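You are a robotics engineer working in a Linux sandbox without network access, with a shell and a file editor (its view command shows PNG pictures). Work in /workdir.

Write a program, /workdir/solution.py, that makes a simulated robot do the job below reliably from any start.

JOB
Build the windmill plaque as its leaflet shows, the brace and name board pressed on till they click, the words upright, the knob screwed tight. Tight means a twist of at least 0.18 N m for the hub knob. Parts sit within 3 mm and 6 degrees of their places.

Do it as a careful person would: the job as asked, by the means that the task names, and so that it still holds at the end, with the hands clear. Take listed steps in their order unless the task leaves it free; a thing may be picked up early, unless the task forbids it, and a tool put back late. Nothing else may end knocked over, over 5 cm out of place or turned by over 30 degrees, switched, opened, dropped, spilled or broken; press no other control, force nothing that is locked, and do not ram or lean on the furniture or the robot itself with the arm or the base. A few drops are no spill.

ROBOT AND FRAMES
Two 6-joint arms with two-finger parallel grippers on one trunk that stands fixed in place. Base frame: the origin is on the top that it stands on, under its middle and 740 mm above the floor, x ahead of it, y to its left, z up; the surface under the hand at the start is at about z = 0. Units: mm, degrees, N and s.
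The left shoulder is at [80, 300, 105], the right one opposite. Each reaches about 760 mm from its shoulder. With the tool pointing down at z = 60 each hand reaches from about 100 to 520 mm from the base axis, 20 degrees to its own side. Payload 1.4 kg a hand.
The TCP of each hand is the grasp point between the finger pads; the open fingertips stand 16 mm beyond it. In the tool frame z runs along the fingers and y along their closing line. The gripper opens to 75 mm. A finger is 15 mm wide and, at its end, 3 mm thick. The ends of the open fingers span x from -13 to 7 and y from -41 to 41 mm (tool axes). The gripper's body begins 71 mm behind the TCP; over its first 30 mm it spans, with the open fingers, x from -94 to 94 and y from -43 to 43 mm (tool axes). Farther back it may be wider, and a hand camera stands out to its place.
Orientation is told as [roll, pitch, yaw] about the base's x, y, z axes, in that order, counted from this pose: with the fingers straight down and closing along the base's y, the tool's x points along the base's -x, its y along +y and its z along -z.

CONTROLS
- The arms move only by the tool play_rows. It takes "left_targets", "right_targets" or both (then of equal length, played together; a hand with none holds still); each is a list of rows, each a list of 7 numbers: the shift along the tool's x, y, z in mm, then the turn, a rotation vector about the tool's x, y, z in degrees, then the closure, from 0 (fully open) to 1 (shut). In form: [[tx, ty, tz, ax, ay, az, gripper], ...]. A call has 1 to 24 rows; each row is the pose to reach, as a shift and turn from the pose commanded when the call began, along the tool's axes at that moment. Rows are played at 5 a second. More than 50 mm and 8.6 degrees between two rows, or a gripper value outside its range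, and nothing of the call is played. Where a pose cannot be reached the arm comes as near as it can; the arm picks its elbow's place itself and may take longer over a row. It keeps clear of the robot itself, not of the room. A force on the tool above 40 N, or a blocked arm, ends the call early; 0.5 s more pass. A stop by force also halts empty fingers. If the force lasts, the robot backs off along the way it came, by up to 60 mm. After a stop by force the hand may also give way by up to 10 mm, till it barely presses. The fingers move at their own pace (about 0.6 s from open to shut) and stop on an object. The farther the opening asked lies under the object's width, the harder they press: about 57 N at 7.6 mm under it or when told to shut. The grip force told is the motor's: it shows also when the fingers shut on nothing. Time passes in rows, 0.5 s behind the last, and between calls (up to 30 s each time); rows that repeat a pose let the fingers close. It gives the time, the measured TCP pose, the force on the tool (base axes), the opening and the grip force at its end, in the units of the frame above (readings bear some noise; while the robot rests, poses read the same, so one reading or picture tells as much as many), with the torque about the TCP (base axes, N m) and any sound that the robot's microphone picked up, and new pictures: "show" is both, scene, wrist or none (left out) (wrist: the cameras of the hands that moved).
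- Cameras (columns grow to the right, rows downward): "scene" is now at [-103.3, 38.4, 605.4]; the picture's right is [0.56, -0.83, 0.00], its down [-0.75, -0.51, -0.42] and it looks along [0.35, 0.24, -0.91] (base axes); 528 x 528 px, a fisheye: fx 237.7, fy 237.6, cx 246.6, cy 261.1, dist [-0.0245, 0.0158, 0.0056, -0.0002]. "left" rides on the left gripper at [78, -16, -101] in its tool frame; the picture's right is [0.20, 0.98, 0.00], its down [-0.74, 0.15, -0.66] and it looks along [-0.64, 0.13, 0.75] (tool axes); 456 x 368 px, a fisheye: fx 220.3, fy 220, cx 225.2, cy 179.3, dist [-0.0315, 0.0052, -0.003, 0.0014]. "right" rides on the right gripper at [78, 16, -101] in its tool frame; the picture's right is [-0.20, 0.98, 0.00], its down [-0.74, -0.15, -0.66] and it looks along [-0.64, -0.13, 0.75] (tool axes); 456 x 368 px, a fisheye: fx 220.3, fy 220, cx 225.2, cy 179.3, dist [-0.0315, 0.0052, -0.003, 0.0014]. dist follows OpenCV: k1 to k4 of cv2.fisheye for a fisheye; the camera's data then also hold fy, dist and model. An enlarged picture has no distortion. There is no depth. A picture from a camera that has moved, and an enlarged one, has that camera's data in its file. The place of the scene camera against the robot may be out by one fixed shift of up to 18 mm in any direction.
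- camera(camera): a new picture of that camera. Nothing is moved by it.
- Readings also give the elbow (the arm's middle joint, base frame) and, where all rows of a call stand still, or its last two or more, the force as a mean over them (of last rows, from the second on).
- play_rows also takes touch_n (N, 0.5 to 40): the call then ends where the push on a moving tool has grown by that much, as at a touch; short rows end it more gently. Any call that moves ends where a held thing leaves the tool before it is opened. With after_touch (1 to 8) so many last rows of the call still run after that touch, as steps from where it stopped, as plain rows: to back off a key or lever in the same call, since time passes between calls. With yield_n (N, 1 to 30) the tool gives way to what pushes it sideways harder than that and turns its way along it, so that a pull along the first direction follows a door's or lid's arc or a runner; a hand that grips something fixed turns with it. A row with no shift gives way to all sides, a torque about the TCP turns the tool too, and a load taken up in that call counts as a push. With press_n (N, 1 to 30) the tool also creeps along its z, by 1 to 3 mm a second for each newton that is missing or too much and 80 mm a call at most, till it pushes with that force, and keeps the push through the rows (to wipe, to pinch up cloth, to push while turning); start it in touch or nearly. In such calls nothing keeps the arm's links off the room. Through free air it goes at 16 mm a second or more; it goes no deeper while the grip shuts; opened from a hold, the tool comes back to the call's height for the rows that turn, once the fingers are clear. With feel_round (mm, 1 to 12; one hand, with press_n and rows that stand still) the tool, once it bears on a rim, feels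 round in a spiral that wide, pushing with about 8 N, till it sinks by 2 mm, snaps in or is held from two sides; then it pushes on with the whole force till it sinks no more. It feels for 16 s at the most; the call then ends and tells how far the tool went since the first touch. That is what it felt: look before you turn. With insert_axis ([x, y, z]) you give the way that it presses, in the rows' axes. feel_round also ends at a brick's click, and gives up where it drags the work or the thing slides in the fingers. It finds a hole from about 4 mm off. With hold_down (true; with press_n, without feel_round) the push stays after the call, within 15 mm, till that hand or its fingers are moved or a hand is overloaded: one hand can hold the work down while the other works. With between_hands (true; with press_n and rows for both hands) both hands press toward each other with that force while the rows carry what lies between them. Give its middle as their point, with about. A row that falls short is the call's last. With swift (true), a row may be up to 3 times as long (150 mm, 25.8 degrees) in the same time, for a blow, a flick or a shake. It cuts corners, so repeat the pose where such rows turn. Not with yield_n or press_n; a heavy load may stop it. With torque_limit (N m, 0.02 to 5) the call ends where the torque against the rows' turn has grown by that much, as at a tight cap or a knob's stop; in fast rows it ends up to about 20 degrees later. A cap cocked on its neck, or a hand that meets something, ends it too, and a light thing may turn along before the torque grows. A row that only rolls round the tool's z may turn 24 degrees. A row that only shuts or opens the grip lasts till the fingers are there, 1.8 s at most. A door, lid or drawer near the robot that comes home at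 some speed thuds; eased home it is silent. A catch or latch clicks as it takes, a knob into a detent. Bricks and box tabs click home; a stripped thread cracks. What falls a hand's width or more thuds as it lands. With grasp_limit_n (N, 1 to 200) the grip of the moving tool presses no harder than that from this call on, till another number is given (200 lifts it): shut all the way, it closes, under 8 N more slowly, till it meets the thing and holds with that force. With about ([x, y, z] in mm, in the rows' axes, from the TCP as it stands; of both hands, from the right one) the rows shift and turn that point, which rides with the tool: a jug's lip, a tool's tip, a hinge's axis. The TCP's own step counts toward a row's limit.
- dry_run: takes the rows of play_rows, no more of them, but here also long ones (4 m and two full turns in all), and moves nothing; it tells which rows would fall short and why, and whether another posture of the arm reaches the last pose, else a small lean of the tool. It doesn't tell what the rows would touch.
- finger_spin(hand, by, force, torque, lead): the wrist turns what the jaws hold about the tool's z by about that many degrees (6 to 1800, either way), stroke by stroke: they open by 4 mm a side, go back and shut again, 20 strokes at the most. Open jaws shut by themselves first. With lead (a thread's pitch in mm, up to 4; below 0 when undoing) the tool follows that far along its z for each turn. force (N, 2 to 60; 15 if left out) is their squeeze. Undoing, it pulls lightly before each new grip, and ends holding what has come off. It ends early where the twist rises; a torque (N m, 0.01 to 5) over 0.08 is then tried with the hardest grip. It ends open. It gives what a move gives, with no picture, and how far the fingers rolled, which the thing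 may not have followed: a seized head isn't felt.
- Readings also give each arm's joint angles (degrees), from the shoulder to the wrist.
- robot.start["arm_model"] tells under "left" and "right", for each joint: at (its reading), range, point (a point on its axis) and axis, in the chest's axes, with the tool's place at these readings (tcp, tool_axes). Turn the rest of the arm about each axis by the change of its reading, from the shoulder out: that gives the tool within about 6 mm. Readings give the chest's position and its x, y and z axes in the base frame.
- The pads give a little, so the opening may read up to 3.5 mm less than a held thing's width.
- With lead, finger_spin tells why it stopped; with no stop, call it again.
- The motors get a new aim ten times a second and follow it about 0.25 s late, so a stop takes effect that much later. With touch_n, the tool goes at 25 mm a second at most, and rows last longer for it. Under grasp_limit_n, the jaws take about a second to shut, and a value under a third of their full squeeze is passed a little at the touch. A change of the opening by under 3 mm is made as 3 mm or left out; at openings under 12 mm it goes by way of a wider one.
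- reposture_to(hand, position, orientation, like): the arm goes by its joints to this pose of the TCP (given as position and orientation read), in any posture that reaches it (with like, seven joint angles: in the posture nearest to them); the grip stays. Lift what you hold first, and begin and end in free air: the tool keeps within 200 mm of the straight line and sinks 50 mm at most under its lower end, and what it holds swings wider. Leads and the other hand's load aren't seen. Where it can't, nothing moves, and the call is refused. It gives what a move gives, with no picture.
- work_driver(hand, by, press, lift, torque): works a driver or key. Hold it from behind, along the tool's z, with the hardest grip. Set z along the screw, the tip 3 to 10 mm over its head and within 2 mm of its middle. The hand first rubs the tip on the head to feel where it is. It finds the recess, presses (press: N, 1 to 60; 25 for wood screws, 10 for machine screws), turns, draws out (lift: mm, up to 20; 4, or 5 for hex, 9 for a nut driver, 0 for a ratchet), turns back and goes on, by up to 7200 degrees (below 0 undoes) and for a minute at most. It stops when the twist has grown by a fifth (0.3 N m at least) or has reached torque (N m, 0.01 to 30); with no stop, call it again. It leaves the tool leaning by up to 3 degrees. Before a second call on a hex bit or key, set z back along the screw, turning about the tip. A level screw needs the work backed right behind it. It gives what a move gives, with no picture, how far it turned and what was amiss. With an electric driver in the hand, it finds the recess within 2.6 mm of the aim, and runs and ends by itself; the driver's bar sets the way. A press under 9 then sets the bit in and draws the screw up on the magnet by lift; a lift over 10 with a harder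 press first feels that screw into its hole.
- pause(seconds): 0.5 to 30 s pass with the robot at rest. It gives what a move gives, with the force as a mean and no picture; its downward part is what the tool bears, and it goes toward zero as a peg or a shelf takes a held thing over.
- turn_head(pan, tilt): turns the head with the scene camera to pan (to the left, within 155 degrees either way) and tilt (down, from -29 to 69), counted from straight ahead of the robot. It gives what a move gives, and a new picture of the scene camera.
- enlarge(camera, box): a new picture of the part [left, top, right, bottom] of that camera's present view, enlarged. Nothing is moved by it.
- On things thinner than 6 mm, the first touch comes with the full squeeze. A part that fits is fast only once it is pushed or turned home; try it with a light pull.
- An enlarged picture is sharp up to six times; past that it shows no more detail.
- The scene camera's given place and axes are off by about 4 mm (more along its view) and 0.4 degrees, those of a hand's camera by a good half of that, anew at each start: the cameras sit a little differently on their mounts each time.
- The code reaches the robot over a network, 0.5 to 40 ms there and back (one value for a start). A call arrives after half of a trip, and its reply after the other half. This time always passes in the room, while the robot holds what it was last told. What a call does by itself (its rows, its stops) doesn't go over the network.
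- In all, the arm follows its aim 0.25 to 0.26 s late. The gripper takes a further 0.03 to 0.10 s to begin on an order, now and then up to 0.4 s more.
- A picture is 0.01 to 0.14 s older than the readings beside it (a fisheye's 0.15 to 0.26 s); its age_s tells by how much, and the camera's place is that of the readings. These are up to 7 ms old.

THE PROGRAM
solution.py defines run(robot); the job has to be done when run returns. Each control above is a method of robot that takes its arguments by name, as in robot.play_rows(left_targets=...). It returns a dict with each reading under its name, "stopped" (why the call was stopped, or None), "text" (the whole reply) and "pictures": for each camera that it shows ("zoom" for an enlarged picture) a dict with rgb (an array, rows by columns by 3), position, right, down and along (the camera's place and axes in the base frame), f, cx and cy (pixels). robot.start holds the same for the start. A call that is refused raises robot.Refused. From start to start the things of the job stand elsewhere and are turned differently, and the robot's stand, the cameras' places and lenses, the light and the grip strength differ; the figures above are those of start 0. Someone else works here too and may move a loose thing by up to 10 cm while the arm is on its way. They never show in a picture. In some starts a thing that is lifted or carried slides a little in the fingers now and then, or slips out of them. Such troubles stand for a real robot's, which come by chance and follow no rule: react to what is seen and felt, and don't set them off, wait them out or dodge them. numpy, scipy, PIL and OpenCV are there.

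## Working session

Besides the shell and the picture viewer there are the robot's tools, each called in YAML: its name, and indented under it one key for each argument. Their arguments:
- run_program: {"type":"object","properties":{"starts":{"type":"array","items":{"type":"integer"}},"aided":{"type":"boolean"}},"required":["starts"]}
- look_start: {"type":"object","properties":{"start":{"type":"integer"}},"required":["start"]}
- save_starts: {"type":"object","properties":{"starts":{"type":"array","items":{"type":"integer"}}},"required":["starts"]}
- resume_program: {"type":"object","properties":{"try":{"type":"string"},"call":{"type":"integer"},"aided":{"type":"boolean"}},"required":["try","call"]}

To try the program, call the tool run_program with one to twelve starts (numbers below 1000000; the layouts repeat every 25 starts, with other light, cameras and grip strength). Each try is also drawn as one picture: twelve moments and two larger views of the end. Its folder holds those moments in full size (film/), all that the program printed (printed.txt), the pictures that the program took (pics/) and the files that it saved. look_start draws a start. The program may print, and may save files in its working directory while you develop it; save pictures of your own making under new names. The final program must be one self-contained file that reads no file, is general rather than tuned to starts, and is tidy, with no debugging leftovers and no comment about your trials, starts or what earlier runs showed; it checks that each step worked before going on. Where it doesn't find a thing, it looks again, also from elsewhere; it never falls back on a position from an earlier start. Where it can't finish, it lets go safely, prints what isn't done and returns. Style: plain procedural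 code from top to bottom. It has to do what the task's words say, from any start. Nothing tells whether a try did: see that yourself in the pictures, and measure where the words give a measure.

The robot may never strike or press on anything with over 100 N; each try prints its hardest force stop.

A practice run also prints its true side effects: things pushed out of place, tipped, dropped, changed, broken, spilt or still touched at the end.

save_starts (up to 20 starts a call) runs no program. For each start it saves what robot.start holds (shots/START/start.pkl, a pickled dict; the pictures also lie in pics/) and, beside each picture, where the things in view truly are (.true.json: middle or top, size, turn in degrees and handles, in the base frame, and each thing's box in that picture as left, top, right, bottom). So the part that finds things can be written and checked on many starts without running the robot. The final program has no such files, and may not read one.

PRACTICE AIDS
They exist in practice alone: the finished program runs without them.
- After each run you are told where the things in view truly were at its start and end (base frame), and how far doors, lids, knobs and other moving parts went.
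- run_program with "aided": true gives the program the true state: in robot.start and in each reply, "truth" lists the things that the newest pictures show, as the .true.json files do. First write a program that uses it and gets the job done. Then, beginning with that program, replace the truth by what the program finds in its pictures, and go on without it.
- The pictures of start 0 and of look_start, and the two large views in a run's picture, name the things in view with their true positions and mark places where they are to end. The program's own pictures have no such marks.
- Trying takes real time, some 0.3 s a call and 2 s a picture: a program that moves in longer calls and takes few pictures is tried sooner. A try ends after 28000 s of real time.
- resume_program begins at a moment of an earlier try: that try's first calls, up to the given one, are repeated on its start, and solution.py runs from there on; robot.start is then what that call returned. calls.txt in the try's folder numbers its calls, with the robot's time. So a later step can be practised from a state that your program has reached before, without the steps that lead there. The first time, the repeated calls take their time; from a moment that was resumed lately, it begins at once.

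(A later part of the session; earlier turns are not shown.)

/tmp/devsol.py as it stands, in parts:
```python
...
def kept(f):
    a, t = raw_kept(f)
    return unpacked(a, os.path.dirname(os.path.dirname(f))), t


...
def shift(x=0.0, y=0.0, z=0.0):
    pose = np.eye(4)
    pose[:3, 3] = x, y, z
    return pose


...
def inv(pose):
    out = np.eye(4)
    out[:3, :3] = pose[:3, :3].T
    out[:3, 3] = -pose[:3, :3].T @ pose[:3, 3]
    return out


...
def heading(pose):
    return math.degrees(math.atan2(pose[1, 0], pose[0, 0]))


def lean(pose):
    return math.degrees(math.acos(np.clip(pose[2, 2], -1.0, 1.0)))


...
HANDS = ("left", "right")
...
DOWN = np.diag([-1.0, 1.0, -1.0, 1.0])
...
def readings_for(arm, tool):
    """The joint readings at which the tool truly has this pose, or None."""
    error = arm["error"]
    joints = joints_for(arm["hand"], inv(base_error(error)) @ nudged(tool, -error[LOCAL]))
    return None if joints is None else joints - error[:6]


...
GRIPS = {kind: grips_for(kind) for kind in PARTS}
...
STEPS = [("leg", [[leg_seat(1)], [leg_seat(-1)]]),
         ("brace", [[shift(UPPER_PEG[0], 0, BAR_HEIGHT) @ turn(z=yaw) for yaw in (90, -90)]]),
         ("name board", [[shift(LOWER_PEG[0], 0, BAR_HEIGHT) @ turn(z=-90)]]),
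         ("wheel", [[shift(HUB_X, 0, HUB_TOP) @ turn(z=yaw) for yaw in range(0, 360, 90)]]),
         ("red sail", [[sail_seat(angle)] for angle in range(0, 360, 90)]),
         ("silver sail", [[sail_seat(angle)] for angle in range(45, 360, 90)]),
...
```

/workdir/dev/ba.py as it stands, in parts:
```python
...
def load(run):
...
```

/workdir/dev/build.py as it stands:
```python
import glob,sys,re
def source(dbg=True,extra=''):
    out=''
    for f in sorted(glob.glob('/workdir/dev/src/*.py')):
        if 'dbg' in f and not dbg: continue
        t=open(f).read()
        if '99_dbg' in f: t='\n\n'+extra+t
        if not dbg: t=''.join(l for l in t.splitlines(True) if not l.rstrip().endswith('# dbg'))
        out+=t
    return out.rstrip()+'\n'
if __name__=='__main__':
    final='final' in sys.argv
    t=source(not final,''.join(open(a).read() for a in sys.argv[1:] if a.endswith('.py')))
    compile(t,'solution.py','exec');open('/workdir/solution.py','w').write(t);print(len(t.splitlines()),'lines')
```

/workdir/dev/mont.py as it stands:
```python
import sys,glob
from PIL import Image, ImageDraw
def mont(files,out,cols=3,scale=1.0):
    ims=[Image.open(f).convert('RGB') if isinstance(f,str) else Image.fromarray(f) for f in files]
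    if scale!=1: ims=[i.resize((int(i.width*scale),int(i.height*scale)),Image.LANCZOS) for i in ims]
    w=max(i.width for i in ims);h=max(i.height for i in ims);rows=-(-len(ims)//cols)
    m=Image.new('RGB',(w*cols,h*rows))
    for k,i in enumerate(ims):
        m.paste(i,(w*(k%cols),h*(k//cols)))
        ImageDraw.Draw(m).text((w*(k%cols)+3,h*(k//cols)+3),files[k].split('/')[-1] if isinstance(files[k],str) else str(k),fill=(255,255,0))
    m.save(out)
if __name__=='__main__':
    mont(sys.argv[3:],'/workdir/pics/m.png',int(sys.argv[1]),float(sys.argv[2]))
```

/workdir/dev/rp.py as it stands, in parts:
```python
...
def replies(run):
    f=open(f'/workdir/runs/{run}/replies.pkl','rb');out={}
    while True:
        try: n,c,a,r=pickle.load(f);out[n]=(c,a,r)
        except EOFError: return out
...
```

```bash
cd /workdir/dev/src; cat 80_task.py 99_dbg.py; cat ../lg; cat ../ed.py; cat ../env.py; cat ../rp.py; cat ../p1.py
```

```text
# ---------------------------------------------------------------- building

# How far above its seat each kind first meets what it goes on.
LEAD = {"leg": PEG_TOP, "brace": PEG_TOP - BAR_HEIGHT, "name board": PEG_TOP - BAR_HEIGHT,
        "wheel": SCREW_TOP - HUB_TOP, "red sail": 10.0, "silver sail": 10.0, "cover": 23.0, "knob": 12.5}
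POST_HEIGHT = 16.0
MOVES_PER_PART = 30


def leg_seat(side):
    way = UPPER_PEG - LOWER_PEG
    yaw = side * math.degrees(math.atan2(way[1], way[0]))
    return shift(LOWER_PEG[0], side * LOWER_PEG[1]) @ turn(z=yaw) @ shift(-LEG_HOLES[0])


def sail_seat(angle):
    return shift(HUB_X, 0, HUB_TOP + WHEEL_DISC) @ turn(z=angle) @ shift(SAIL_RADIUS)


# The leaflet's steps: the kind, and for each part of it the seats that it may take, in the plaque's axes.
STEPS = [("leg", [[leg_seat(1)], [leg_seat(-1)]]),
         ("brace", [[shift(UPPER_PEG[0], 0, BAR_HEIGHT) @ turn(z=yaw) for yaw in (90, -90)]]),
         ("name board", [[shift(LOWER_PEG[0], 0, BAR_HEIGHT) @ turn(z=-90)]]),
         ("wheel", [[shift(HUB_X, 0, HUB_TOP) @ turn(z=yaw) for yaw in range(0, 360, 90)]]),
         ("red sail", [[sail_seat(angle)] for angle in range(0, 360, 90)]),
         ("silver sail", [[sail_seat(angle)] for angle in range(45, 360, 90)]),
         ("cover", [[shift(HUB_X, 0, 47.0) @ turn(z=yaw) for yaw in range(0, 360, 60)]]),
         ("knob", [[shift(HUB_X, 0, 57.5) @ turn(z=yaw) for yaw in range(0, 360, 60)]])]
FOCUS = {"leg": [[-75, 0, 0], [0, 0, 0]], "brace": [[-45, 0, 0], [45, 0, 0]], "name board": [[-65, 0, 0], [65, 0, 0]],
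         "wheel": [[-30, -30, 0], [30, 30, 0], [30, -30, 0], [-30, 30, 0]],
         "red sail": [[-80, 0, 0], [45, 0, 0]], "silver sail": [[-80, 0, 0], [45, 0, 0]],
         "cover": [[-30, -30, 0], [30, 30, 0], [30, -30, 0], [-30, 30, 0]], "knob": [[0, 0, -20], [0, 0, 30]]}


def seat_pose(cell, kind, seat):
    """Where a seat is; those of the sails go with the wheel, which has some play on its post."""
    pose = cell["plaque"]["pose"]
    if "sail" in kind:
        wheel = next(part for part in cell["mounted"] if part["kind"] == "wheel")
        pose = wheel["pose"] @ inv(wheel["seat"])
    return pose @ seat


def refit_mounted(cell, shot, part, doubt):
    """Fits a mounted part anew; gives how far it is off its seat."""
    trial = {**part, "spread": doubt}
    fit({**shot, "spread": FIXED}, [trial], [cell["plaque"], *(other for other in cell["mounted"] if other is not part)], [trial])
    if sure(trial):
        part.update(pose=trial["pose"], sits=inv(cell["plaque"]["pose"]) @ trial["pose"])
    part.update(seen=trial["seen"], match=trial["match"])
    return gap(seat_pose(cell, part["kind"], part["seat"]), part["pose"])


def sight(cell, hand, seat):
    """Looks at the load and its seat; gives the tool's pose at which the load is home."""
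    arm, kind = cell["arms"][hand], cell["arms"][hand]["load"]
    check_held(cell, hand)
    poses = tool_now(cell, hand) @ arm["grip"], seat_pose(cell, kind, seat)
    shot = look(cell, hand, np.vstack([carry(pose, FOCUS[kind]) for pose in poses]))
    see_load(cell, hand, shot)
    for wheel in cell["mounted"] if "sail" in kind else ():
        if wheel["kind"] == "wheel":
            wheel["pose"] = cell["plaque"]["pose"] @ wheel["seat"] @ turn(z=heading(inv(wheel["seat"]) @ wheel["sits"]))
            off = refit_mounted(cell, shot, wheel, spread(0.6, 0.6, 0.5, 0.1, 0.1, 0.8))
            note("wheel", off, wheel["seen"], wheel["match"])  # dbg
    note("off seat", gap(seat_pose(cell, kind, seat), shot["pose"] @ inv(arm["mount"]) @ arm["grip"]))  # dbg
    return seat_pose(cell, kind, seat) @ inv(arm["grip"])


def load_off(cell, hand, home):
    """How far the load is from where it is with the tool at home."""
    grip = cell["arms"][hand]["grip"]
    return (tool_now(cell, hand) @ grip - home @ grip)[:3, 3]


def lower(cell, hand, home, start, end):
    """Lowers the load step by step between two heights over its seat, and stops where it bears on something."""
    for height in np.linspace(start, end, math.ceil((start - end) / 6) + 1)[1:]:
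        reply = glide(cell, hand, shift(z=height) @ home, 3.0, 0.0)
        note("down", height, load_off(cell, hand, home), reply[hand + "_force"], cell["heard"])  # dbg
        if reply["stopped"] or load_off(cell, hand, home)[2] > height + 6:
            return


def stir_in(cell, hand, home, entry):
    """Sinks the load onto the tops of its pegs in spirals, so that it slides on; tells whether it has."""
    arm = cell["arms"][hand]
    for top in (entry, entry - 2):
        poses = []
        for i, (x, y) in enumerate(np.resize(circle(1.0, sides=6), (20, 2))):
            radius = 3.0 - 0.12 * i
            poses.append(nudged(home, np.array([radius * x, radius * y, top - 0.1 * i, 0, 0, math.sin(0.9 * i)])))
        if play(cell, hand, [told_for(arm, pose) for pose in poses], 0.0)["stopped"]:
            return False
    glide(cell, hand, shift(z=entry - 5) @ home, 0.5, 0.0)
    note("stirred", load_off(cell, hand, home), cell["reading"][hand + "_force"])  # dbg
    return load_off(cell, hand, home)[2] < entry - 2.8


def feel_for_seat(cell, hand, seat, home, entry, depth=0.0):
    """Tries the likeliest places, one after the other, till the load sinks onto its seat.

    A picture tells least along the line of sight, so the tries spread that way first.
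    """
    ray = unit(home[:3, 3] - (home @ cell["arms"][hand]["mount"])[:3, 3])[:2]
    places = np.mgrid[-6:6.1:0.5, -6:6.1:0.5].reshape(2, -1).T
    doubt = np.linalg.inv(0.7 * np.eye(2) + 3 * np.outer(ray, ray))
    chances = (1 + ((places @ doubt) * places).sum(axis=1) / 4) ** -3.0
    catches = expit((1.6 - cdist(places, places)) / 0.3)
    for _ in range(12):
        glide(cell, hand, shift(z=entry + 5) @ home, 8.0)
        home = sight(cell, hand, seat)
        aimed = shift(*places[np.argmax(catches @ chances)]) @ home
        settle(cell, hand, shift(z=entry + 3) @ aimed, 0.9)
        place = load_off(cell, hand, home)[:2]
        note("try", (aimed - home)[:2, 3], place)  # dbg
        if stir_in(cell, hand, aimed, entry):
            lower(cell, hand, aimed, entry - 5, depth - 3)
            home = sight(cell, hand, seat)
            if load_off(cell, hand, home)[2] < depth + 3.5:
                return home
        chances *= 1 - 0.8 * catches[np.argmin(np.linalg.norm(places - place, axis=1))]
        glide(cell, hand, shift(z=entry + 5 - load_off(cell, hand, home)[2]) @ tool_now(cell, hand), 5.0, 0.0)
    raise Trouble(f"the {cell['arms'][hand]['load']} does not go onto its seat")


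def press_home(cell, hand):
    """Presses the load down, a little harder each time, till it has clicked."""
    tool = tool_now(cell, hand)
    for depth in range(6, 25, 3):
        clicked = "snap" in cell["heard"]
        reply = glide(cell, hand, shift(z=-depth) @ tool, 3.0, 0.0)
        note("press", depth, load_off(cell, hand, tool), reply[hand + "_force"], cell["heard"])  # dbg
        if clicked or reply["stopped"]:
            break
    if "snap" not in cell["heard"]:
        raise Trouble(f"the {cell['arms'][hand]['load']} does not click")


def insert(cell, hand, seat):
    """Puts the load on its seat, lets go, and checks that it sits there."""
    arm, kind = cell["arms"][hand], cell["arms"][hand]["load"]
    entry = LEAD[kind]
    travel(cell, hand, leaning_out(arm, shift(z=entry + 22) @ seat_pose(cell, kind, seat) @ inv(arm["grip"])))
    home = sight(cell, hand, seat)
    keep("insert", cell, hand, seat)  # dbg
    if kind == "knob": DBG["stop"] = True; raise Trouble("knob")  # dbg
    if kind == "wheel":
        settle(cell, hand, shift(z=entry + 4) @ home, 1.5)
        home, entry = sight(cell, hand, seat), POST_HEIGHT
        settle(cell, hand, shift(z=LEAD[kind] + 2) @ home)
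        lower(cell, hand, home, LEAD[kind] + 2, LEAD[kind] - 10)
    cell["heard"] = ""
    feel_for_seat(cell, hand, seat, home, entry)
    if kind in ("brace", "name board"):
        press_home(cell, hand)
    part = {**thing(kind, seat_pose(cell, kind, seat), FIXED), "seat": seat}
    part["sits"] = inv(cell["plaque"]["pose"]) @ part["pose"]
    cell["mounted"].append(part)
    let_go(cell, hand)
    shot = look(cell, hand, corners_of(part))
    keep("verify", cell, shot, part)  # dbg
    off = refit_mounted(cell, shot, part, spread(1.5, 1.5, 1.0, 2, 2, 2))
    note("verify", kind, part["seen"], part["match"], off)  # dbg
    if "snap" not in cell["heard"] and not (sure(part) and np.abs(off / [2.5, 2.5, 2.5, 3.5, 3.5, 4.5]).max() < 1):
        cell["mounted"].pop()
        cell["loose"].append({**part, "merit": 0.0, "sharp": 0.0})
        raise Trouble(f"the {kind} does not sit right")


def choose(cell, kind, seats):
    """The part to take next, the hand, the grip, and the seat or else the spot to take it to."""
    plans = []
    parts = [part for part in cell["loose"] if part["kind"] == kind]
    for part in parts:
        cost, hand, grip, seat = direct_plan(cell, part, seats)
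        if kind == "knob" and on_a_step(cell, kind, part["pose"], 0.0):
            cost, hand = math.inf, None
        plans.append((cost - 6 * ("examined" in part) - 8 * ("relayed" in part), part, hand, grip, seat, None))
    for part in parts:
        if min(plan[0] for plan in plans) > 15:
            cost, hand, grip, spot = relay_plan(cell, part, seats)
            plans.append((cost + 12 - 6 * ("examined" in part) + 20 * ("relayed" in part), part, hand, grip, None, spot))
    plan = min(plans, key=lambda plan: plan[0])
    note("plan", kind, [round(p[0], 1) for p in plans], plan[1]["pose"][:3, 3], plan[2], "relay" if plan[4] is None else "direct")  # dbg
    return plan[1:]


def reconsider(cell, kind):
    """Where no hand seems to get at any part of a kind: looks at them closely, and then for others."""
    parts = [part for part in cell["loose"] if part["kind"] == kind]
    for part in parts:
        if "examined" not in part and (hand := go_and_see(cell, part["pose"][:3, 3])):
            examine(cell, hand, part)
            return
    strike(cell, *parts)
    raise Trouble(f"no hand gets at the {kind}")


def advance(cell, kind, seats):
    """Takes one step towards filling one of the seats with a part of this kind."""
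    keep("advance", cell)  # dbg
    hunt(cell, kind)
    part, hand, grip, seat, spot = choose(cell, kind, seats)
    if hand is None:
        reconsider(cell, kind)
        return
    arm = cell["arms"][hand]
    arm["closure"] = 0.0
    cell["failed"][hand] += 4
    travel(cell, hand, over(arm, part["pose"] @ inv(grip)))
    if "examined" not in part:
        examine(cell, hand, part)
    else:
        pick(cell, hand, part, grip)
        if seat is None:
            put_down(cell, hand, spot)
        else:
            insert(cell, hand, seat)
            cell["failed"] = dict.fromkeys(HANDS, 0.0)
            return
    cell["failed"][hand] -= 4


def open_places(cell):
    """The kind and the seats of each place that is still to be filled, in the leaflet's order."""
    taken = [part["seat"] for part in cell["mounted"]]
    return [(kind, seats) for kind, places in STEPS for seats in places
            if not any(np.array_equal(seat, other) for seat in seats for other in taken)]


def new_cell(robot):
    cell = {"robot": robot, "reading": robot.start, "gains": {name: np.ones(3) for name in (*HANDS, "scene")},
            "mounted": [], "loose": [], "arms": {}, "unseen": {paint: 1.0 for paint in ("black", "red", "white")},
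            "heard": "", "upset": False, "trouble": "no way was found", "failed": dict.fromkeys(HANDS, 0.0)}
    for hand in HANDS:
        tool = told_tool(robot.start, hand)
        camera = picture(robot.start["pictures"][hand], cell["gains"][hand])["pose"]
        cell["arms"][hand] = {"hand": hand, "error": np.zeros(len(ERROR_SIZES)), "spread": np.diag(ERROR_SIZES ** 2),
                              "mount": inv(tool) @ camera, "mount spread": spread(2.5, 2.5, 2.5, 0.25, 0.25, 0.25),
                              "looked from": tool, "aim": tool, "closure": 0.0, "load": None, "resting": False,
                              "knows its way": False}
    return cell


def next_move(cell):
    """Does what comes next: clearing up after trouble, getting to know the table, or a step of the leaflet."""
    strangers = [hand for hand in HANDS if not cell["arms"][hand]["knows its way"]]
    if cell["upset"]:
        for hand in HANDS:
            recover(cell, hand)
        cell["upset"] = False
    elif "plaque" not in cell:
        survey(cell)
    elif strangers:
        get_bearings(cell, strangers[0])
    else:
        places = open_places(cell)
        advance(cell, places[0][0], [seat for kind, seats in places if kind == places[0][0] for seat in seats])


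def tried(cell, step, *arguments):
    """Whether a step went through; if not, the hands have to clear up next."""
    try:
        step(cell, *arguments)
    except (Trouble, cell["robot"].Refused, np.linalg.LinAlgError) as trouble:
        note("TROUBLE", trouble)  # dbg
        cell["upset"], cell["trouble"] = True, str(trouble)
        return False
    return True


def clear_hand(cell, hand):
    recover(cell, hand)
    rest(cell, hand)


def run(robot):
    cell = new_cell(robot)
    moves = []
    while open_places(cell) and moves.count(len(cell["mounted"])) < MOVES_PER_PART:
        moves.append(len(cell["mounted"]))
        tried(cell, next_move)
        if DBG.get("stop"): return  # dbg
    if open_places(cell):
        print(f"Not mounted: {', '.join(kind for kind, _ in open_places(cell))} ({cell['trouble']}).")
    for hand in HANDS:
        if not any(tried(cell, clear_hand, hand) for _ in range(3)):
            print(f"The {hand} hand is not drawn back ({cell['trouble']}).")


plain_run = run


def run(robot):
    try:
        plain_run(robot)
    except Exception:
        import traceback
        note("CRASH", traceback.format_exc()[-900:].replace("\n", " | "))
        print("CRASH")
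#!/bin/bash
# lg RUN FROM TO [pattern]
python3 - "$@" <<'P'
import sys,re
r,a,b=sys.argv[1],int(sys.argv[2]),int(sys.argv[3]);pat=sys.argv[4] if len(sys.argv)>4 else None
for l in open(f'/workdir/runs/{r}/log.txt'):
    m=re.match(r'\[(\d+)\] (.*)',l)
    if not m or not a<=int(m[1])<=b: continue
    if (re.search(pat,m[2]) if pat else not re.match('guess|fitted|lag |register|route|camera',m[2])):
        print(re.sub(r'np\.\w+\(([^)]*)\)',r'\1',re.sub(r' +',' ',l.rstrip())).replace('[ ','[')[:210])
P
def sub(f,a,b,n=1):
    f='/workdir/dev/src/'+f;s=open(f).read();assert s.count(a)>=1,(f,a);open(f,'w').write(s.replace(a,b) if n==0 else s.replace(a,b,n))
def between(f,a,b,new):
    f='/workdir/dev/src/'+f;s=open(f).read();i=s.index(a);j=s.index(b,i) if b else len(s);open(f,'w').write(s[:i]+new+s[j:])
import sys,pickle,time,glob,os,copy
sys.path.insert(0,'/workdir/dev')
import build
open('/tmp/devsol.py','w').write(build.source())
exec(compile(build.source(),'/tmp/devsol.py','exec'))
from mont import mont
np.set_printoptions(suppress=True,precision=2,linewidth=170)
def overlay(pic,items,up=1,blockers=(),gam=1):
    im=cv2.resize(np.clip(255*(pic['rgb']/255)**gam,0,255).astype(np.uint8),None,fx=up,fy=up,interpolation=cv2.INTER_CUBIC)
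    for it in items:
        body,pose=(it['body'],it['pose']) if isinstance(it,dict) else it[:2]
        o=outline(pic,body,pose,blockers,spacing=3/up)
        for u,v in (o['pixels']+.5)*up-.5: im[min(int(round(v)),im.shape[0]-1),min(int(round(u)),im.shape[1]-1)]=(255,255,0) if not(isinstance(it,dict) and it.get('rides')) else (0,255,255)
    return im
def paintpic(pic):
    p=pic['paints'];im=np.zeros(pic['rgb'].shape)+[200,160,90]
    for k,c in dict(green=[0,140,0],red=[255,0,0],black=[0,0,0],white=[255,255,255]).items(): im+=p[k][...,None]*(np.array(c)-[200,160,90])
    return np.clip(im,0,255).astype(np.uint8)
def repic(p,gains=None):
    q={k:p[k] for k in('focal','centre','dist','pose')};q['rgb']=p['rgb'].astype(np.float32);q['paints']=paints(q['rgb'],np.ones(3) if gains is None else gains);return q
import pickle,sys
def replies(run):
    f=open(f'/workdir/runs/{run}/replies.pkl','rb');out={}
    while True:
        try: n,c,a,r=pickle.load(f);out[n]=(c,a,r)
        except EOFError: return out
if __name__=='__main__':
    R=replies(sys.argv[1])
    for n in sys.argv[2:]:
        c,a,r=R[int(n)];print('---',n,c,{k:(v if not isinstance(v,list) else [round(x,1) for x in v[-1]] if isinstance(v[-1],list) else v) for k,v in a.items()},[k for k in r if not k.startswith(('left','right','chest','head'))]);print('\n'.join(l for l in r['text'].splitlines() if not l.startswith(('chest','head'))))
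from env import *
run,call=sys.argv[1],int(sys.argv[2])
(cell,),_=kept(sorted(glob.glob(f'../runs/{run}/keep/{call:04d}_*advance*'))[0])
DBG['say']=True
for p in cell['loose']: print(p['kind'],p['pose'][:3,3],round(heading(p['pose'])),round(lean(p['pose'])),'examined' in p,round(p['merit']))
places=open_places(cell);kind=places[0][0];seats=[s for k,ss in places if k==kind for s in ss]
for part in cell['loose']:
    if part['kind']!=kind: continue
    for hand in HANDS:
        c=grip_costs(cell,hand,kind,part['pose']);solids=obstacles(cell,hand,[part])
        print(part['pose'][:3,3],hand,'reach',np.isfinite(c).sum(),'of',len(c),[(i,round(c[i],1),round(crowding(cell,hand,kind,part['pose']@inv(GRIPS[kind][i][1]),solids),1)) for i in np.argsort(c)[:10] if np.isfinite(c[i])])
    t=time.time();print('direct',direct_plan(cell,part,seats)[:2],time.time()-t);t=time.time();print('relay',relay_plan(cell,part,seats)[:2],time.time()-t)
```

```bash
cd /workdir; ls runs | tail -20; du -sh runs; df -h . | tail -1; ls runs/022_start1/keep | grep advance | tail -12; dev/lg 022_start1 700 800 | cut -c1-200 | head -50
```

```text
010_start3
010_start8
011_start1
011_start2
012_start1
013_start1
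016_start1
016_start2
017_start2
018_start2
019_start1
019_start2
019_start5
019_start7
020_start7
021_start7
022_start1
022_start2
022_start5
022_start7
2.6G	runs
/dev/vda        252G  4.1G   78G   6% /
0602_0251_advance.pkl
0648_0269_advance.pkl
0659_0273_advance.pkl
0709_0289_advance.pkl
0736_0293_advance.pkl
0778_0300_advance.pkl
0807_0304_advance.pkl
0851_0311_advance.pkl
0880_0315_advance.pkl
0924_0322_advance.pkl
0953_0326_advance.pkl
0997_0333_advance.pkl
[700] down 2.25 [0.1 0.98 1.53] [3.8, -3.8, 1.1]
[701] down -3.00 [-0.04 0.54 0.21] [4.2, -5.0, 7.5]
[703] load cover [(157, 0.81)] [-0.32 0.01 -0.27 0.07 -0.34 -0.02]
[703] off seat [-0.04 -0.3 0.71 -0.31 0.07 0.07]
[709] verify cover 164 0.92 [-0.2 -0.27 0.36 0. -0.41 0.01]
[710] dry left [154.57 142.66 24.19] every row is in reach
[711] dry left [154.57 142.66 24.19] left hand would fall short: row 5 (row 5: the arm would meet the robot's body; short by 11.0 mm and 0.0 degrees; no clear posture reaches the last pos
[712] dry left [154.57 142.66 24.19] every row is in reach
[713] dry left [154.57 142.66 24.19] every row is in reach
[714] dry left [154.57 142.66 24.19] every row is in reach
[715] dry left [154.57 142.66 24.19] every row is in reach
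[716] dry left [154.57 142.66 24.19] left hand would fall short: row 1 (row 1: joint 4 at its end (1 is at the shoulder); short by 10.0 mm and 2.0 degrees; another posture of the arm reac
[717] dry left [154.57 142.66 24.19] left hand would fall short: row 5 (row 5: the arm would meet the robot's body; short by 17.0 mm and 0.0 degrees; no clear posture reaches the last pos
[718] dry left [154.22 139.34 25.15] left hand would fall short: row 1 (row 1: joint 4 at its end (1 is at the shoulder); short by 12.0 mm and 3.0 degrees; another posture of the arm reac
[719] dry left [155.78 139.79 25.72] left hand would fall short: row 1 (row 1: joint 4 at its end (1 is at the shoulder); short by 18.0 mm and 2.0 degrees; another posture of the arm reac
[720] dry right [154.57 142.66 24.19] right hand would fall short: row 1, 2, 3, 4, 5 (row 1: joint 4 at its end (1 is at the shoulder); short by 57.0 mm and 16.0 degrees; no clear posture
[721] dry right [154.57 142.66 24.19] right hand would fall short: row 1, 2, 3, 4 (row 1: joint 4 at its end (1 is at the shoulder); short by 52.0 mm and 5.0 degrees; no clear posture reac
[722] dry right [154.57 142.66 24.19] right hand would fall short: row 1, 2, 3, 4, 5 (row 1: joint 4 at its end (1 is at the shoulder); short by 47.0 mm and 17.0 degrees; no clear posture
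[723] dry right [154.57 142.66 24.19] right hand would fall short: row 1, 2 (row 1: joint 4 at its end (1 is at the shoulder); short by 37.0 mm and 1.0 degrees; no clear posture reaches th
[724] dry right [154.57 142.66 24.19] right hand would fall short: row 1, 2, 4, 5 (row 1: joint 4 at its end (1 is at the shoulder); short by 33.0 mm and 15.0 degrees; no clear posture rea
[725] dry right [154.57 142.66 24.19] right hand would fall short: row 1, 2, 3, 4 (row 1: joint 4 at its end (1 is at the shoulder); short by 61.0 mm and 9.0 degrees; no clear posture reac
[726] dry right [154.22 139.34 25.15] right hand would fall short: row 5 (row 5: the arm would meet the robot's body; short by 7.0 mm and 0.0 degrees; no clear posture reaches the last pos
[727] dry right [152.66 139.79 24.56] every row is in reach
[728] dry right [154.57 142.66 24.19] right hand would fall short: row 1, 2, 3, 4, 5 (row 1: joint 4 at its end (1 is at the shoulder); short by 61.0 mm and 12.0 degrees; no clear posture
[729] dry right [155.78 139.79 25.72] right hand would fall short: row 1, 5 (row 1: joint 4 at its end (1 is at the shoulder); short by 8.0 mm and 2.0 degrees; no clear posture reaches the
[730] dry right [151.52 141. 24.13] right hand would fall short: row 1 (row 1: joint 4 at its end (1 is at the shoulder); short by 16.0 mm and 2.0 degrees; no clear posture reaches the l
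[731] dry right [156.92 141.01 26.13] right hand would fall short: row 1, 2 (row 1: joint 4 at its end (1 is at the shoulder); short by 28.0 mm and 10.0 degrees; no clear posture reaches t
[732] dry left [220. 120. 32.] left hand would fall short: row 1 (row 1: joint 4 at its end (1 is at the shoulder); short by 12.0 mm and 2.0 degrees; another posture of the arm reac
[733] dry right [220. 116.67 32.98] right hand would fall short: row 1 (row 1: joint 4 at its end (1 is at the shoulder); short by 28.0 mm and 6.0 degrees; no clear posture reaches the l
[733] plan knob [inf, 19.1] [162.58 142.39 2.63] left relay
[736] examined knob [167.12 143. 4.1 ] 0.05 24.13 113 0.95 [0. -0.01 -0.01 0. -0. 0. ]
[737] dry left [157.71 142.86 25.09] every row is in reach
[738] dry left [157.71 142.86 25.09] every row is in reach
[739] dry left [157.71 142.86 25.09] every row is in reach
[740] dry left [157.71 142.86 25.09] every row is in reach
[741] dry left [157.71 142.86 25.09] every row is in reach
[742] dry left [157.71 142.86 25.09] every row is in reach
[743] dry left [157.71 142.86 25.09] left hand would fall short: row 5 (row 5: the arm would meet the robot's body; short by 22.0 mm and 0.0 degrees; no clear posture reaches the last pos
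[744] dry left [157.71 142.86 25.09] every row is in reach
[745] dry left [157.32 139.53 25.97] every row is in reach
[746] dry left [158.84 139.98 26.65] every row is in reach
[747] dry right [157.71 142.86 25.09] right hand would fall short: row 1, 2, 3, 4, 5 (row 1: joint 4 at its end (1 is at the shoulder); short by 54.0 mm and 12.0 degrees; no clear posture
[748] dry right [157.71 142.86 25.09] right hand would fall short: row 1, 2, 3, 4 (row 1: joint 4 at its end (1 is at the shoulder); short by 54.0 mm and 8.0 degrees; no clear posture reac
[749] dry right [157.71 142.86 25.09] right hand would fall short: row 1, 2, 3, 4, 5 (row 1: joint 4 at its end (1 is at the shoulder); short by 51.0 mm and 14.0 degrees; no clear posture
[750] dry right [157.71 142.86 25.09] right hand would fall short: row 1, 2 (row 1: joint 4 at its end (1 is at the shoulder); short by 46.0 mm and 5.0 degrees; no clear posture reaches th
[751] dry right [157.71 142.86 25.09] right hand would fall short: row 1, 2, 4, 5 (row 1: joint 4 at its end (1 is at the shoulder); short by 37.0 mm and 13.0 degrees; no clear posture rea
[752] dry right [157.71 142.86 25.09] right hand would fall short: row 1, 2 (row 1: joint 4 at its end (1 is at the shoulder); short by 33.0 mm and 1.0 degrees; no clear posture reaches th
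[753] dry right [157.71 142.86 25.09] right hand would fall short: row 1, 2, 4, 5 (row 1: joint 4 at its end (1 is at the shoulder); short by 29.0 mm and 14.0 degrees; no clear posture rea
[754] dry right [157.32 139.53 25.97] right hand would fall short: row 5 (row 5: the arm would meet the robot's body; short by 9.0 mm and 0.0 degrees; no clear posture reaches the last pos
[755] dry right [155.8 139.98 25.29] every row is in reach
```

```bash
cd /workdir; cat dev/x/knobview.py; cat dev/x/feel.py; cat dev/j1.py; cat dev/q2.py; cat dev/v1.py; ls shots | head -30; python3 -c "
import json;d=json.load(open('shots/1/pics/000_scene.true.json')) if __import__('os').path.exists('shots/1/pics/000_scene.true.json') else None
print(str(d)[:3000])"
```

```text
def run(robot):
    cell, shot, part = thaw(robot, "012_start1", 653, "examine")
    hand = shot["hand"]
    fit({**shot, "spread": FIXED}, [part], [cell["plaque"]], [part])
    p = part["pose"][:3, 3]
    note("knob", p, hand)
    n = 0
    for h in HANDS:
        arm = cell["arms"][h]
        for x, y, z, yaw in [(330, 200, 70, 30), (240, 200, 60, 60), (380, 230, 60, 10), (230, 170, 60, 80), (300, 330, 60, 40)]:
            tool = shift(x, y * SIDE[h], z) @ turn(z=yaw * SIDE[h] + 0) @ DOWN
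            best = None
            for yaw in range(-180, 180, 10):
                tool = shift(x, y * SIDE[h], z) @ turn(z=yaw) @ DOWN
                if reach(arm, tool, 3) is None: continue
                cam = tool @ arm["mount"]
                pic = {**shot["pics"][0], "pose": cam}
                pts = corners_of(part)
                if unseen(pic, pts, [(gripper_body(75), tool, 5), (cell["plaque"]["body"], cell["plaque"]["pose"], 0)]).any(): continue
                d = np.linalg.norm(project(pic, p) - pic["centre"])
                if best is None or d < best[0]: best = d, tool
            if best is None: continue
            try:
                travel(cell, h, best[1])
                s = wrist_shot(cell, h)
                place_camera(cell, s)
                s["pics"].append(close_up(cell, h, s["pics"][0], corners_of(part), 38))
                keep("examine", cell, s, part)
                note("view", h, best[0], s["pose"][:3, 3])
            except Trouble as t:
                note("T", t)
def run(robot):
    cell, shot = thaw(robot, "012_start1", 244, "see_load")
    hand = shot["hand"]; arm = cell["arms"][hand]
    seat = sail_seat(0)
    home = sight(cell, hand, seat)
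    note("tool", lean(home @ DOWN), heading(home @ DOWN))
    for dx, dy, press, width in ((0, 0, 5, 4), (0, 1, 8, 4), (1, -1.5, 4, 6), (0.5, 2, 6, 5)):
        h = shift(dx, dy) @ home
        settle(cell, hand, shift(z=12) @ h, 0.9)
        t = cell["reading"]["t"]
        axis = (-tool_now(cell, hand)[2, :3]).tolist()
        reply = play(cell, hand, [aimed_at(arm)] * 3, free=False, press_n=press, feel_round=width, insert_axis=axis)
        note("feel", dx, dy, press, gap(home, tool_now(cell, hand)), reply[hand + "_force"], reply["t"] - t)
        note(reply["text"].split("left_position")[0], reply["text"].split("head pan")[-1])
        sight(cell, hand, seat)
        reply = glide(cell, hand, tool_now(cell, hand), free=False)
        note("stay", gap(home, tool_now(cell, hand)), reply[hand + "_force"])
        glide(cell, hand, shift(z=16) @ tool_now(cell, hand), 5.0)
        note("up", gap(home, tool_now(cell, hand)))
        home = sight(cell, hand, seat)
from env import *
from rp import replies
R=replies(sys.argv[1]);lo,hi=int(sys.argv[2]),int(sys.argv[3])
cmd={h:shift(398.5,298*SIDE[h],133)@DOWN for h in HANDS}
for n,(c,a,r) in R.items():
    if c!='play_rows' or n>hi: continue
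    for h in HANDS:
        if h+'_targets' in a:
            row=np.array(a[h+'_targets'][-1][:6]);cmd[h]=cmd[h]@nudged(np.eye(4),row)
            jr=np.delete(np.array(r[h+'_joint angles']),2);jc=joints_for(h,cmd[h])
            P,A,T=chain(h,jr);F=np.array(r.get(h+'_mean force',r[h+'_force']));M=np.array(r[h+'_wrist_torque'])
            tau=[A[i]@(M+np.cross(T[:3,3]-P[i],F)/1000) for i in range(6)]
            if n>=lo and h==sys.argv[4]: print(n,h,jr,'cmd-read',None if jc is None else np.round(jc-jr,1),'tau',np.round(tau,2),'SHORT' if 'out of' in r['text'] else '')
from env import *
import re
from scipy.optimize import differential_evolution
from rp import replies
o=pickle.load(open('../runs/021_start7/probe.pkl','rb'))
B=[]  # boundary poses (right hand)
for z,yaw,y,t in o:
    m=re.search(r"\(row (\d+): ([^;]*); short by ([\d.]+)",t)
    if m and 'body' in m[2] and int(m[1])>1:
        x=240-10*(int(m[1])-1)+min(float(m[3]),10)
        B.append(('right',shift(x,y,z)@turn(z=yaw)@DOWN,75.,(z,yaw,y,round(x))))
for d in sorted(glob.glob('/workdir/runs/0[12][0-9]_*')):
    if '022_start1' in d: continue
    try: R=replies(d.split('/')[-1])
    except Exception: continue
    last=None
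    for n,(c,a,r) in R.items():
        if c=='play_rows' and "robot's body" in r['text']:
            h='left' if 'left_targets' in a else 'right';p=told_tool(r,h)
            if len(a[h+'_targets'])<7 and (last is None or np.linalg.norm(p[:3,3]-last)>8): B.append((h,p,r[h+'_width'],(d[-8:],n,*np.round(p[:3,3]))));last=p[:3,3]
pickle.dump(B,open('bound.pkl','wb'))
for h,p,w,tag in B:
    s=SIDE[h];pts=np.vstack([gripper_points(w)]);cam=np.array([[78,-16*s,-101.]])
    P=carry(p,pts);C=carry(p,cam)[0];W=carry(p,[-44,0,-166])
    own=np.hypot(P[:,0]-60,P[:,1]-300*s);pole=np.hypot(P[:,0]-8,P[:,1])
    low=P[:,2]<150
    print(tag,'own',round(own[low].min()),'z',round(P[low][own[low].argmin(),2]),'cam',round(np.hypot(C[0]-60,C[1]-300*s)),round(C[2]),'| pole',round(pole.min()),'z',round(P[pole.argmin(),2]),'fing',round(pole[P[:,2]<60].min(initial=999)),'cam',round(np.hypot(C[0]-8,C[1])))
from env import *
# v1.py RUN name calls...   : overlay of kept shots
run=sys.argv[1];ims=[]
for c in sys.argv[2:]:
    if not c.isdigit(): continue
    fs=[f for f in sorted(glob.glob(f'../runs/{run}/keep/{int(c):04d}_*')) if any(k in f for k in('see_load','verify','examine'))]
    a,_=kept(fs[-1]);cell,shot=a[:2];h=shot['hand'];arm=cell['arms'][h]
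    items=[cell['plaque'],*cell['mounted']];bl=shot['blockers']
    if 'see_load' in fs[-1]:
        see_load(cell,h,shot);items.append(thing(arm['load'],shot['pose']@inv(arm['mount'])@arm['grip'],FIXED));bl=bl[:-1]
    else: items.append(a[2])
    for pic in shot['pics'][::-1][:2 if '-w' in sys.argv else 1]:
        im=pic['rgb'].copy() if '-r' not in sys.argv else None
        g=0.6
        im=np.clip(255*(pic['rgb']/255)**g,0,255).astype(np.uint8);up=1.5;im=cv2.resize(im,None,fx=up,fy=up,interpolation=cv2.INTER_CUBIC)
        for it in items if '-r' not in sys.argv else []:
            o=outline(pic,it['body'],it['pose'],bl+[(x['body'],x['pose'],.2) for x in items if x is not it],4)
            for u,v in (o['pixels']+.5)*up-.5: cv2.circle(im,(int(round(u)),int(round(v))),0,(0,255,255) if it is items[-1] else (255,255,0),-1)
        cv2.putText(im,c,(5,20),0,.7,(255,0,255),2);ims.append(im)
H=max(i.shape[0] for i in ims);W=max(i.shape[1] for i in ims);n=min(3,len(ims));ims+=[np.zeros((1,1,3),np.uint8)]*(-len(ims)%n)
ims=[np.pad(i,((0,H-i.shape[0]),(0,W-i.shape[1]),(0,0))) for i in ims]
cv2.imwrite('/workdir/pics/m.png',np.vstack([np.hstack(ims[i:i+n]) for i in range(0,len(ims),n)])[...,::-1])
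0
1
10
11
12
13
14
15
16
17
18
19
2
3
4
5
6
7
8
9
{'time_s': 0.0, 'things': [{'name': 'pallet plaque', 'centre': [340.0, -20.0, 52.0], 'size': [230.0, 300.0, 86.0], 'yaw': -90.0, 'tilt': 0, 'foot_top_z': [9.0, 95.0], 'box': [222, 278, 310, 365]}, {'name': 'tower leg', 'centre': [430.0, 181.0, 15.0], 'size': [150.0, 14.0, 12.0], 'yaw': -1.0, 'tilt': 0, 'foot_top_z': [9.0, 21.0], 'box': [199, 274, 212, 311]}, {'name': 'tower leg', 'centre': [430.0, 135.0, 15.0], 'size': [150.0, 14.0, 12.0], 'yaw': 1.0, 'tilt': 0, 'foot_top_z': [9.0, 21.0], 'box': [214, 274, 224, 312]}, {'name': 'slotted wheel', 'centre': [477.0, 385.0, 17.0], 'size': [164.0, 164.0, 16.0], 'yaw': 150.0, 'tilt': 0, 'foot_top_z': [9.0, 25.0], 'box': [134, 262, 177, 297]}, {'name': 'red windmill sail', 'centre': [201.0, -196.0, 19.0], 'size': [90.0, 52.0, 19.0], 'yaw': 1.0, 'tilt': 0, 'foot_top_z': [9.0, 28.0], 'box': [315, 342, 333, 374]}, {'name': 'silver windmill sail', 'centre': [479.0, -220.0, 19.0], 'size': [90.0, 52.0, 19.0], 'yaw': -85.0, 'tilt': 0, 'foot_top_z': [9.0, 28.0], 'box': [310, 277, 335, 291]}, {'name': 'red windmill sail', 'centre': [221.0, -350.0, 19.0], 'size': [90.0, 52.0, 19.0], 'yaw': -87.0, 'tilt': 0, 'foot_top_z': [9.0, 28.0], 'box': [358, 338, 385, 357]}, {'name': 'silver windmill sail', 'centre': [307.0, -220.0, 19.0], 'size': [90.0, 52.0, 19.0], 'yaw': -89.0, 'tilt': 0, 'foot_top_z': [9.0, 28.0], 'box': [315, 317, 346, 335]}, {'name': 'red windmill sail', 'centre': [307.0, -350.0, 19.0], 'size': [90.0, 52.0, 19.0], 'yaw': -91.0, 'tilt': 0, 'foot_top_z': [9.0, 28.0], 'box': [352, 316, 381, 335]}, {'name': 'silver windmill sail', 'centre': [258.0, -444.0, 19.0], 'size': [90.0, 52.0, 19.0], 'yaw': 179.0, 'tilt': 0, 'foot_top_z': [9.0, 28.0]}, {'name': 'red windmill sail', 'centre': [393.0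, -220.0, 19.0], 'size': [90.0, 52.0, 19.0], 'yaw': -95.0, 'tilt': 0, 'foot_top_z': [9.0, 28.0], 'box': [312, 298, 339, 313]}, {'name': 'silver windmill sail', 'centre': [409.0, -366.0, 19.0], 'size': [90.0, 52.0, 19.0], 'yaw': 3.0, 'tilt': 0, 'foot_top_z': [9.0, 28.0], 'box': [353, 289, 369, 313]}, {'name': 'white hub cover', 'centre': [216.0, 358.0, 15.0], 'size': [56.0, 56.0, 11.0], 'yaw': -103.0, 'tilt': 0, 'foot_top_z': [9.0, 20.0], 'box': [134, 331, 150, 351]}, {'name': 'tower brace', 'centre': [305.0, 175.0, 15.0], 'size': [90.0, 14.0, 12.0], 'yaw': -86.0, 'tilt': 0, 'foot_top_z': [9.0, 21.0], 'box': [187, 319, 216, 326]}, {'name': 'red name board', 'centre': [290.0, 320.0, 15.0], 'size': [130.0, 28.0, 12.0], 'yaw': -93.0, 'tilt': 0, 'foot_top_z': [9.0, 21.0], 'box': [137, 314, 177, 331]}, {'name': 'hub knob', 'centre': [167.0, 156.0, 20.0], 'size': [28.0, 28.0, 30.0], 'yaw': -110.0, 'tilt': 25, 'foot_top_z': [-2.0, 41.0], 'box': [194, 359, 206, 370]}]}
```

```bash
cd /workdir/dev; . ./rc; cat > k2.py <<'E'
from env import *
run,call=sys.argv[1],int(sys.argv[2])
(cell,),_=kept(sorted(glob.glob(f'../runs/{run}/keep/{call:04d}_*advance*'))[0])
permitted=lambda *a:True
print([ (round(c,1),round(lean(inv(g)@DOWN))) for c,g in GRIPS['knob']][::6])
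print(cell['plaque']['pose'][:3,3],heading(cell['plaque']['pose']))
for h in HANDS: print(h,cell['arms'][h]['error'])
seat=STEPS[-1][1][0][0]
pose=cell['plaque']['pose']@seat
for h in HANDS:
  arm=cell['arms'][h]
  for c,g in GRIPS['knob'][:12:3]:
    for dz in (0,20):
        t=shift(z=dz)@pose@inv(g);print(h,c,t[:3,3],round(heading(t@DOWN)),readings_for(arm,t))
E
python3 k2.py 022_start1 807
python3 - <<'E'
import json,glob
for s in range(20):
    d=json.load(open(f'/workdir/shots/{s}/pics/000_scene.true.json'))
    for t in d['things']:
        if 'plaque' in t['name']: p=t
    k=[t for t in d['things'] if 'knob' in t['name']]
    import math
    a=math.radians(p['yaw']+90)
    print(s,p['centre'],p['yaw'],[ (x['centre'],x['tilt']) for x in k])
E
```

```text
[(0.0, 0), (0.0, 0), (2.4, 12), (2.4, 12), (2.4, 12), (2.4, 12), (9.6, 24), (9.6, 24), (9.6, 24), (9.6, 24), (17.1, 32), (17.1, 32), (17.1, 32), (17.1, 32), (21.0, 7), (21.0, 7), (21.0, 7), (21.0, 7), (23.4, 14), (23.4, 14), (23.4, 14), (23.4, 14), (23.4, 14), (23.4, 14), (23.4, 14), (23.4, 14), (30.6, 25), (30.6, 25), (30.6, 25), (30.6, 25), (30.6, 25), (30.6, 25), (30.6, 25), (30.6, 25), (38.1, 33), (38.1, 33), (38.1, 33), (38.1, 33), (38.1, 33), (38.1, 33), (38.1, 33), (38.1, 33)]
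[331.05 -32.87  25.  ] -0.5549525396643189
left [ 0.26  0.46  0.5   0.89 -0.8   0.43 -0.18 -8.87 -2.49  0.18 -0.71  0.09 -0.2  -0.64  0.15 -0.39 -0.  ]
right [ -1.    -0.08   0.19  -1.77  -1.48  -2.18 -17.63 -12.05  -0.95  -0.09  -0.33   0.47   0.03  -0.45  -0.04  -0.06  -0.05]
left 0.0 [371.05 -33.26 105.5 ] -1 None
left 0.0 [371.05 -33.26 125.5 ] -1 None
left 0.0 [371.05 -33.26 105.5 ] 89 [ 41.17  34.46  63.21  81.1   89.83 130.44]
left 0.0 [371.05 -33.26 125.5 ] 89 [ 41.14  35.29  57.27  86.2   89.83 130.41]
left 0.0 [371.05 -33.26 105.5 ] 179 [  49.63   34.47   62.94   81.21   89.75 -131.09]
left 0.0 [371.05 -33.26 125.5 ] 179 [  49.6    35.32   56.97   86.32   89.75 -131.12]
left 0.0 [371.05 -33.26 105.5 ] -91 None
left 0.0 [371.05 -33.26 125.5 ] -91 None
right 0.0 [371.05 -33.26 105.5 ] -1 [37.61 50.92 35.93 95.04 91.14 39.3 ]
right 0.0 [371.05 -33.26 125.5 ] -1 None
right 0.0 [371.05 -33.26 105.5 ] 89 [ 45.28  48.71  39.87  93.26  91.11 -43.02]
right 0.0 [371.05 -33.26 125.5 ] 89 [ 45.27  52.96  27.16 101.73  91.11 -43.04]
right 0.0 [371.05 -33.26 105.5 ] 179 [  45.25   28.93   72.67   80.24   91.11 -133.06]
right 0.0 [371.05 -33.26 125.5 ] 179 [  45.24   29.35   67.48   85.01   91.11 -133.07]
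right 0.0 [371.05 -33.26 105.5 ] -91 [ 36.4   30.24  70.78  80.88  91.15 128.09]
right 0.0 [371.05 -33.26 125.5 ] -91 [ 36.39  30.73  65.46  85.7   91.15 128.08]
0 [334.0, 199.0, 52.0] -91.0 [([260.0, 593.0, 24.0], 0)]
1 [340.0, -20.0, 52.0] -90.0 [([167.0, 156.0, 20.0], 25)]
2 [340.0, -119.0, 52.0] -89.0 [([220.0, 144.0, 24.0], 0)]
3 [295.0, 236.0, 52.0] -90.0 [([159.0, 637.0, 24.0], 0)]
4 [340.0, -70.0, 52.0] -90.0 [([64.0, 83.0, 15.0], 0)]
5 [340.0, -120.0, 52.0] -90.0 [([218.0, 211.0, 24.0], 0)]
6 [340.0, -120.0, 52.0] -90.0 [([126.0, 8.0, 15.0], 0)]
7 [340.0, -20.0, 52.0] -90.0 [([133.0, 127.0, 15.0], 0)]
8 [293.0, 224.0, 52.0] -90.0 []
9 [340.0, -120.0, 52.0] -90.0 [([31.0, 92.0, 15.0], 0)]
10 [359.0, 193.0, 52.0] 91.0 [([165.0, 488.0, 19.0], 22)]
11 [333.0, 171.0, 52.0] -90.0 [([234.0, 486.0, 24.0], 0)]
12 [334.0, -111.0, 52.0] -89.0 [([156.0, 178.0, 19.0], 22)]
13 [343.0, -22.0, 52.0] -90.0 [([193.0, 339.0, 24.0], 0)]
14 [290.0, 230.0, 52.0] -90.0 [([72.0, 573.0, 15.0], 0)]
15 [340.0, -120.0, 52.0] -90.0 [([100.0, 18.0, 15.0], 0)]
16 [336.0, -70.0, 52.0] -89.0 [([64.0, 95.0, 15.0], 0)]
17 [339.0, -78.0, 52.0] -90.0 [([129.0, 115.0, 15.0], 0)]
18 [330.0, -119.0, 52.0] -90.0 [([182.0, 45.0, 24.0], 0)]
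19 [340.0, -20.0, 52.0] -90.0 [([167.0, 152.0, 19.0], 25)]
```

```bash
cd /workdir/dev; . ./rc; python3 - <<'E'
from rp import replies
import re,collections
for run in ('022_start5','022_start2','022_start1','019_start7'):
    R=replies(run);k=0
    for n,(c,a,r) in R.items():
        if c=='play_rows' and 'reach' in r['text']:
            k+=1
            if k<3: print(run,n,[x for x in r if not x.startswith(('left_','right_','chest','head'))],r['stopped'],r.get('out of reach'),len(list(a.values())[0]),'|',[l for l in r['text'].splitlines() if 'reach' in l or 'row' in l])
    print(run,k,len(R),collections.Counter(c for c,a,r in R.values()))
R=replies('022_start1')
print(R[717][2])
print(R[720][2]['text'])
E
./lg 022_start2 0 3000 'plan|TROUBLE|verify|hunt|gone' | cut -c1-150 | tail -60
```

```text
022_start5 42 ['stopped', 'text', 't', 'right hand out of reach, approached as far as the arm can', "right joints allow a turn about the tool's z of"] None None 3 | ['right hand out of reach, approached as far as the arm can: row 1 (row 1: joint 4 at its end (1 is at the shoulder); short by 10.0 mm and 2.0 degrees)']
022_start5 47 ['stopped', 'text', 't', 'right hand out of reach, approached as far as the arm can', "right joints allow a turn about the tool's z of"] None None 8 | ['right hand out of reach, approached as far as the arm can: row 6 (row 6: joint 4 at its end (1 is at the shoulder); short by 10.0 mm and 1.0 degrees)']
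022_start5 37 755 Counter({'play_rows': 316, 'dry_run': 294, 'enlarge': 72, 'camera': 71, 'turn_head': 2})
022_start2 0 1606 Counter({'play_rows': 750, 'camera': 467, 'dry_run': 281, 'enlarge': 106, 'turn_head': 2})
[1456] hunt silver sail [176. 475.66 9. ] 6.34
[1459] hunt silver sail [296. 475.66 9. ] 7.54
[1461] hunt silver sail [173. 475.66 9. ] 6.74
[1464] hunt silver sail [293. 475.66 9. ] 7.74
[1466] hunt silver sail [173. 475.66 9. ] 6.85
[1469] hunt silver sail [296. 475.66 9. ] 7.60
[1471] hunt silver sail [179. 475.66 9. ] 6.24
[1474] hunt silver sail [296. 475.66 9. ] 7.53
[1476] hunt silver sail [176. 475.66 9. ] 6.58
[1479] hunt silver sail [296. 475.66 9. ] 7.46
[1481] hunt silver sail [176. 475.66 9. ] 6.63
[1484] hunt silver sail [296. 475.66 9. ] 7.50
[1486] hunt silver sail [173. 475.66 9. ] 6.74
[1489] hunt silver sail [293. 475.66 9. ] 7.59
[1491] hunt silver sail [173. 475.66 9. ] 6.82
[1494] hunt silver sail [296. 475.66 9. ] 7.60
[1496] hunt silver sail [176. 475.66 9. ] 6.55
[1499] hunt silver sail [296. 475.66 9. ] 7.64
[1501] hunt silver sail [176. 475.66 9. ] 6.48
[1504] hunt silver sail [296. 475.66 9. ] 7.62
[1506] hunt silver sail [179. 475.66 9. ] 6.20
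[1509] hunt silver sail [296. 475.66 9. ] 7.51
[1511] hunt silver sail [176. 475.66 9. ] 6.64
[1514] hunt silver sail [296. 475.66 9. ] 7.78
[1516] hunt silver sail [179. 475.66 9. ] 6.18
[1519] hunt silver sail [296. 475.66 9. ] 7.54
[1521] hunt silver sail [176. 475.66 9. ] 6.29
[1524] hunt silver sail [296. 475.66 9. ] 7.63
[1526] TROUBLE no silver sail is to be found
[1528] hunt silver sail [176. 475.66 9. ] 6.21
[1531] hunt silver sail [296. 475.66 9. ] 7.52
[1533] hunt silver sail [176. 475.66 9. ] 6.35
[1536] hunt silver sail [296. 475.66 9. ] 7.67
[1538] hunt silver sail [176. 475.66 9. ] 6.44
[1541] hunt silver sail [296. 475.66 9. ] 7.55
[1543] hunt silver sail [176. 475.66 9. ] 6.34
[1546] hunt silver sail [296. 475.66 9. ] 7.66
[1548] hunt silver sail [176. 475.66 9. ] 6.37
[1551] hunt silver sail [296. 475.66 9. ] 7.62
[1553] hunt silver sail [176. 475.66 9. ] 6.38
[1556] hunt silver sail [296. 475.66 9. ] 7.54
[1558] hunt silver sail [179. 475.66 9. ] 6.20
[1561] hunt silver sail [296. 475.66 9. ] 7.43
[1563] hunt silver sail [176. 475.66 9. ] 6.58
[1566] hunt silver sail [296. 475.66 9. ] 7.60
[1568] hunt silver sail [176. 475.66 9. ] 6.38
[1571] hunt silver sail [296. 475.66 9. ] 7.82
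[1573] hunt silver sail [176. 475.66 9. ] 6.38
[1576] hunt silver sail [296. 475.66 9. ] 7.64
[1578] hunt silver sail [176. 475.66 9. ] 6.43
[1581] hunt silver sail [296. 475.66 9. ] 7.62
[1583] hunt silver sail [176. 475.66 9. ] 6.41
[1586] hunt silver sail [296. 475.66 9. ] 7.59
[1588] hunt silver sail [176. 475.66 9. ] 6.47
[1591] hunt silver sail [296. 475.66 9. ] 7.65
[1593] hunt silver sail [176. 475.66 9. ] 6.35
[1596] hunt silver sail [296. 475.66 9. ] 7.69
[1598] hunt silver sail [176. 475.66 9. ] 6.50
[1601] hunt silver sail [296. 475.66 9. ] 7.63
[1603] TROUBLE no silver sail is to be foundTraceback (most recent call last):
  File "<stdin>", line 4, in <module>
  File "/workdir/dev/rp.py", line 5, in replies
    try: n,c,a,r=pickle.load(f);out[n]=(c,a,r)
                 ~~~~~~~~~~~^^^
_pickle.UnpicklingError: pickle data was truncated
```

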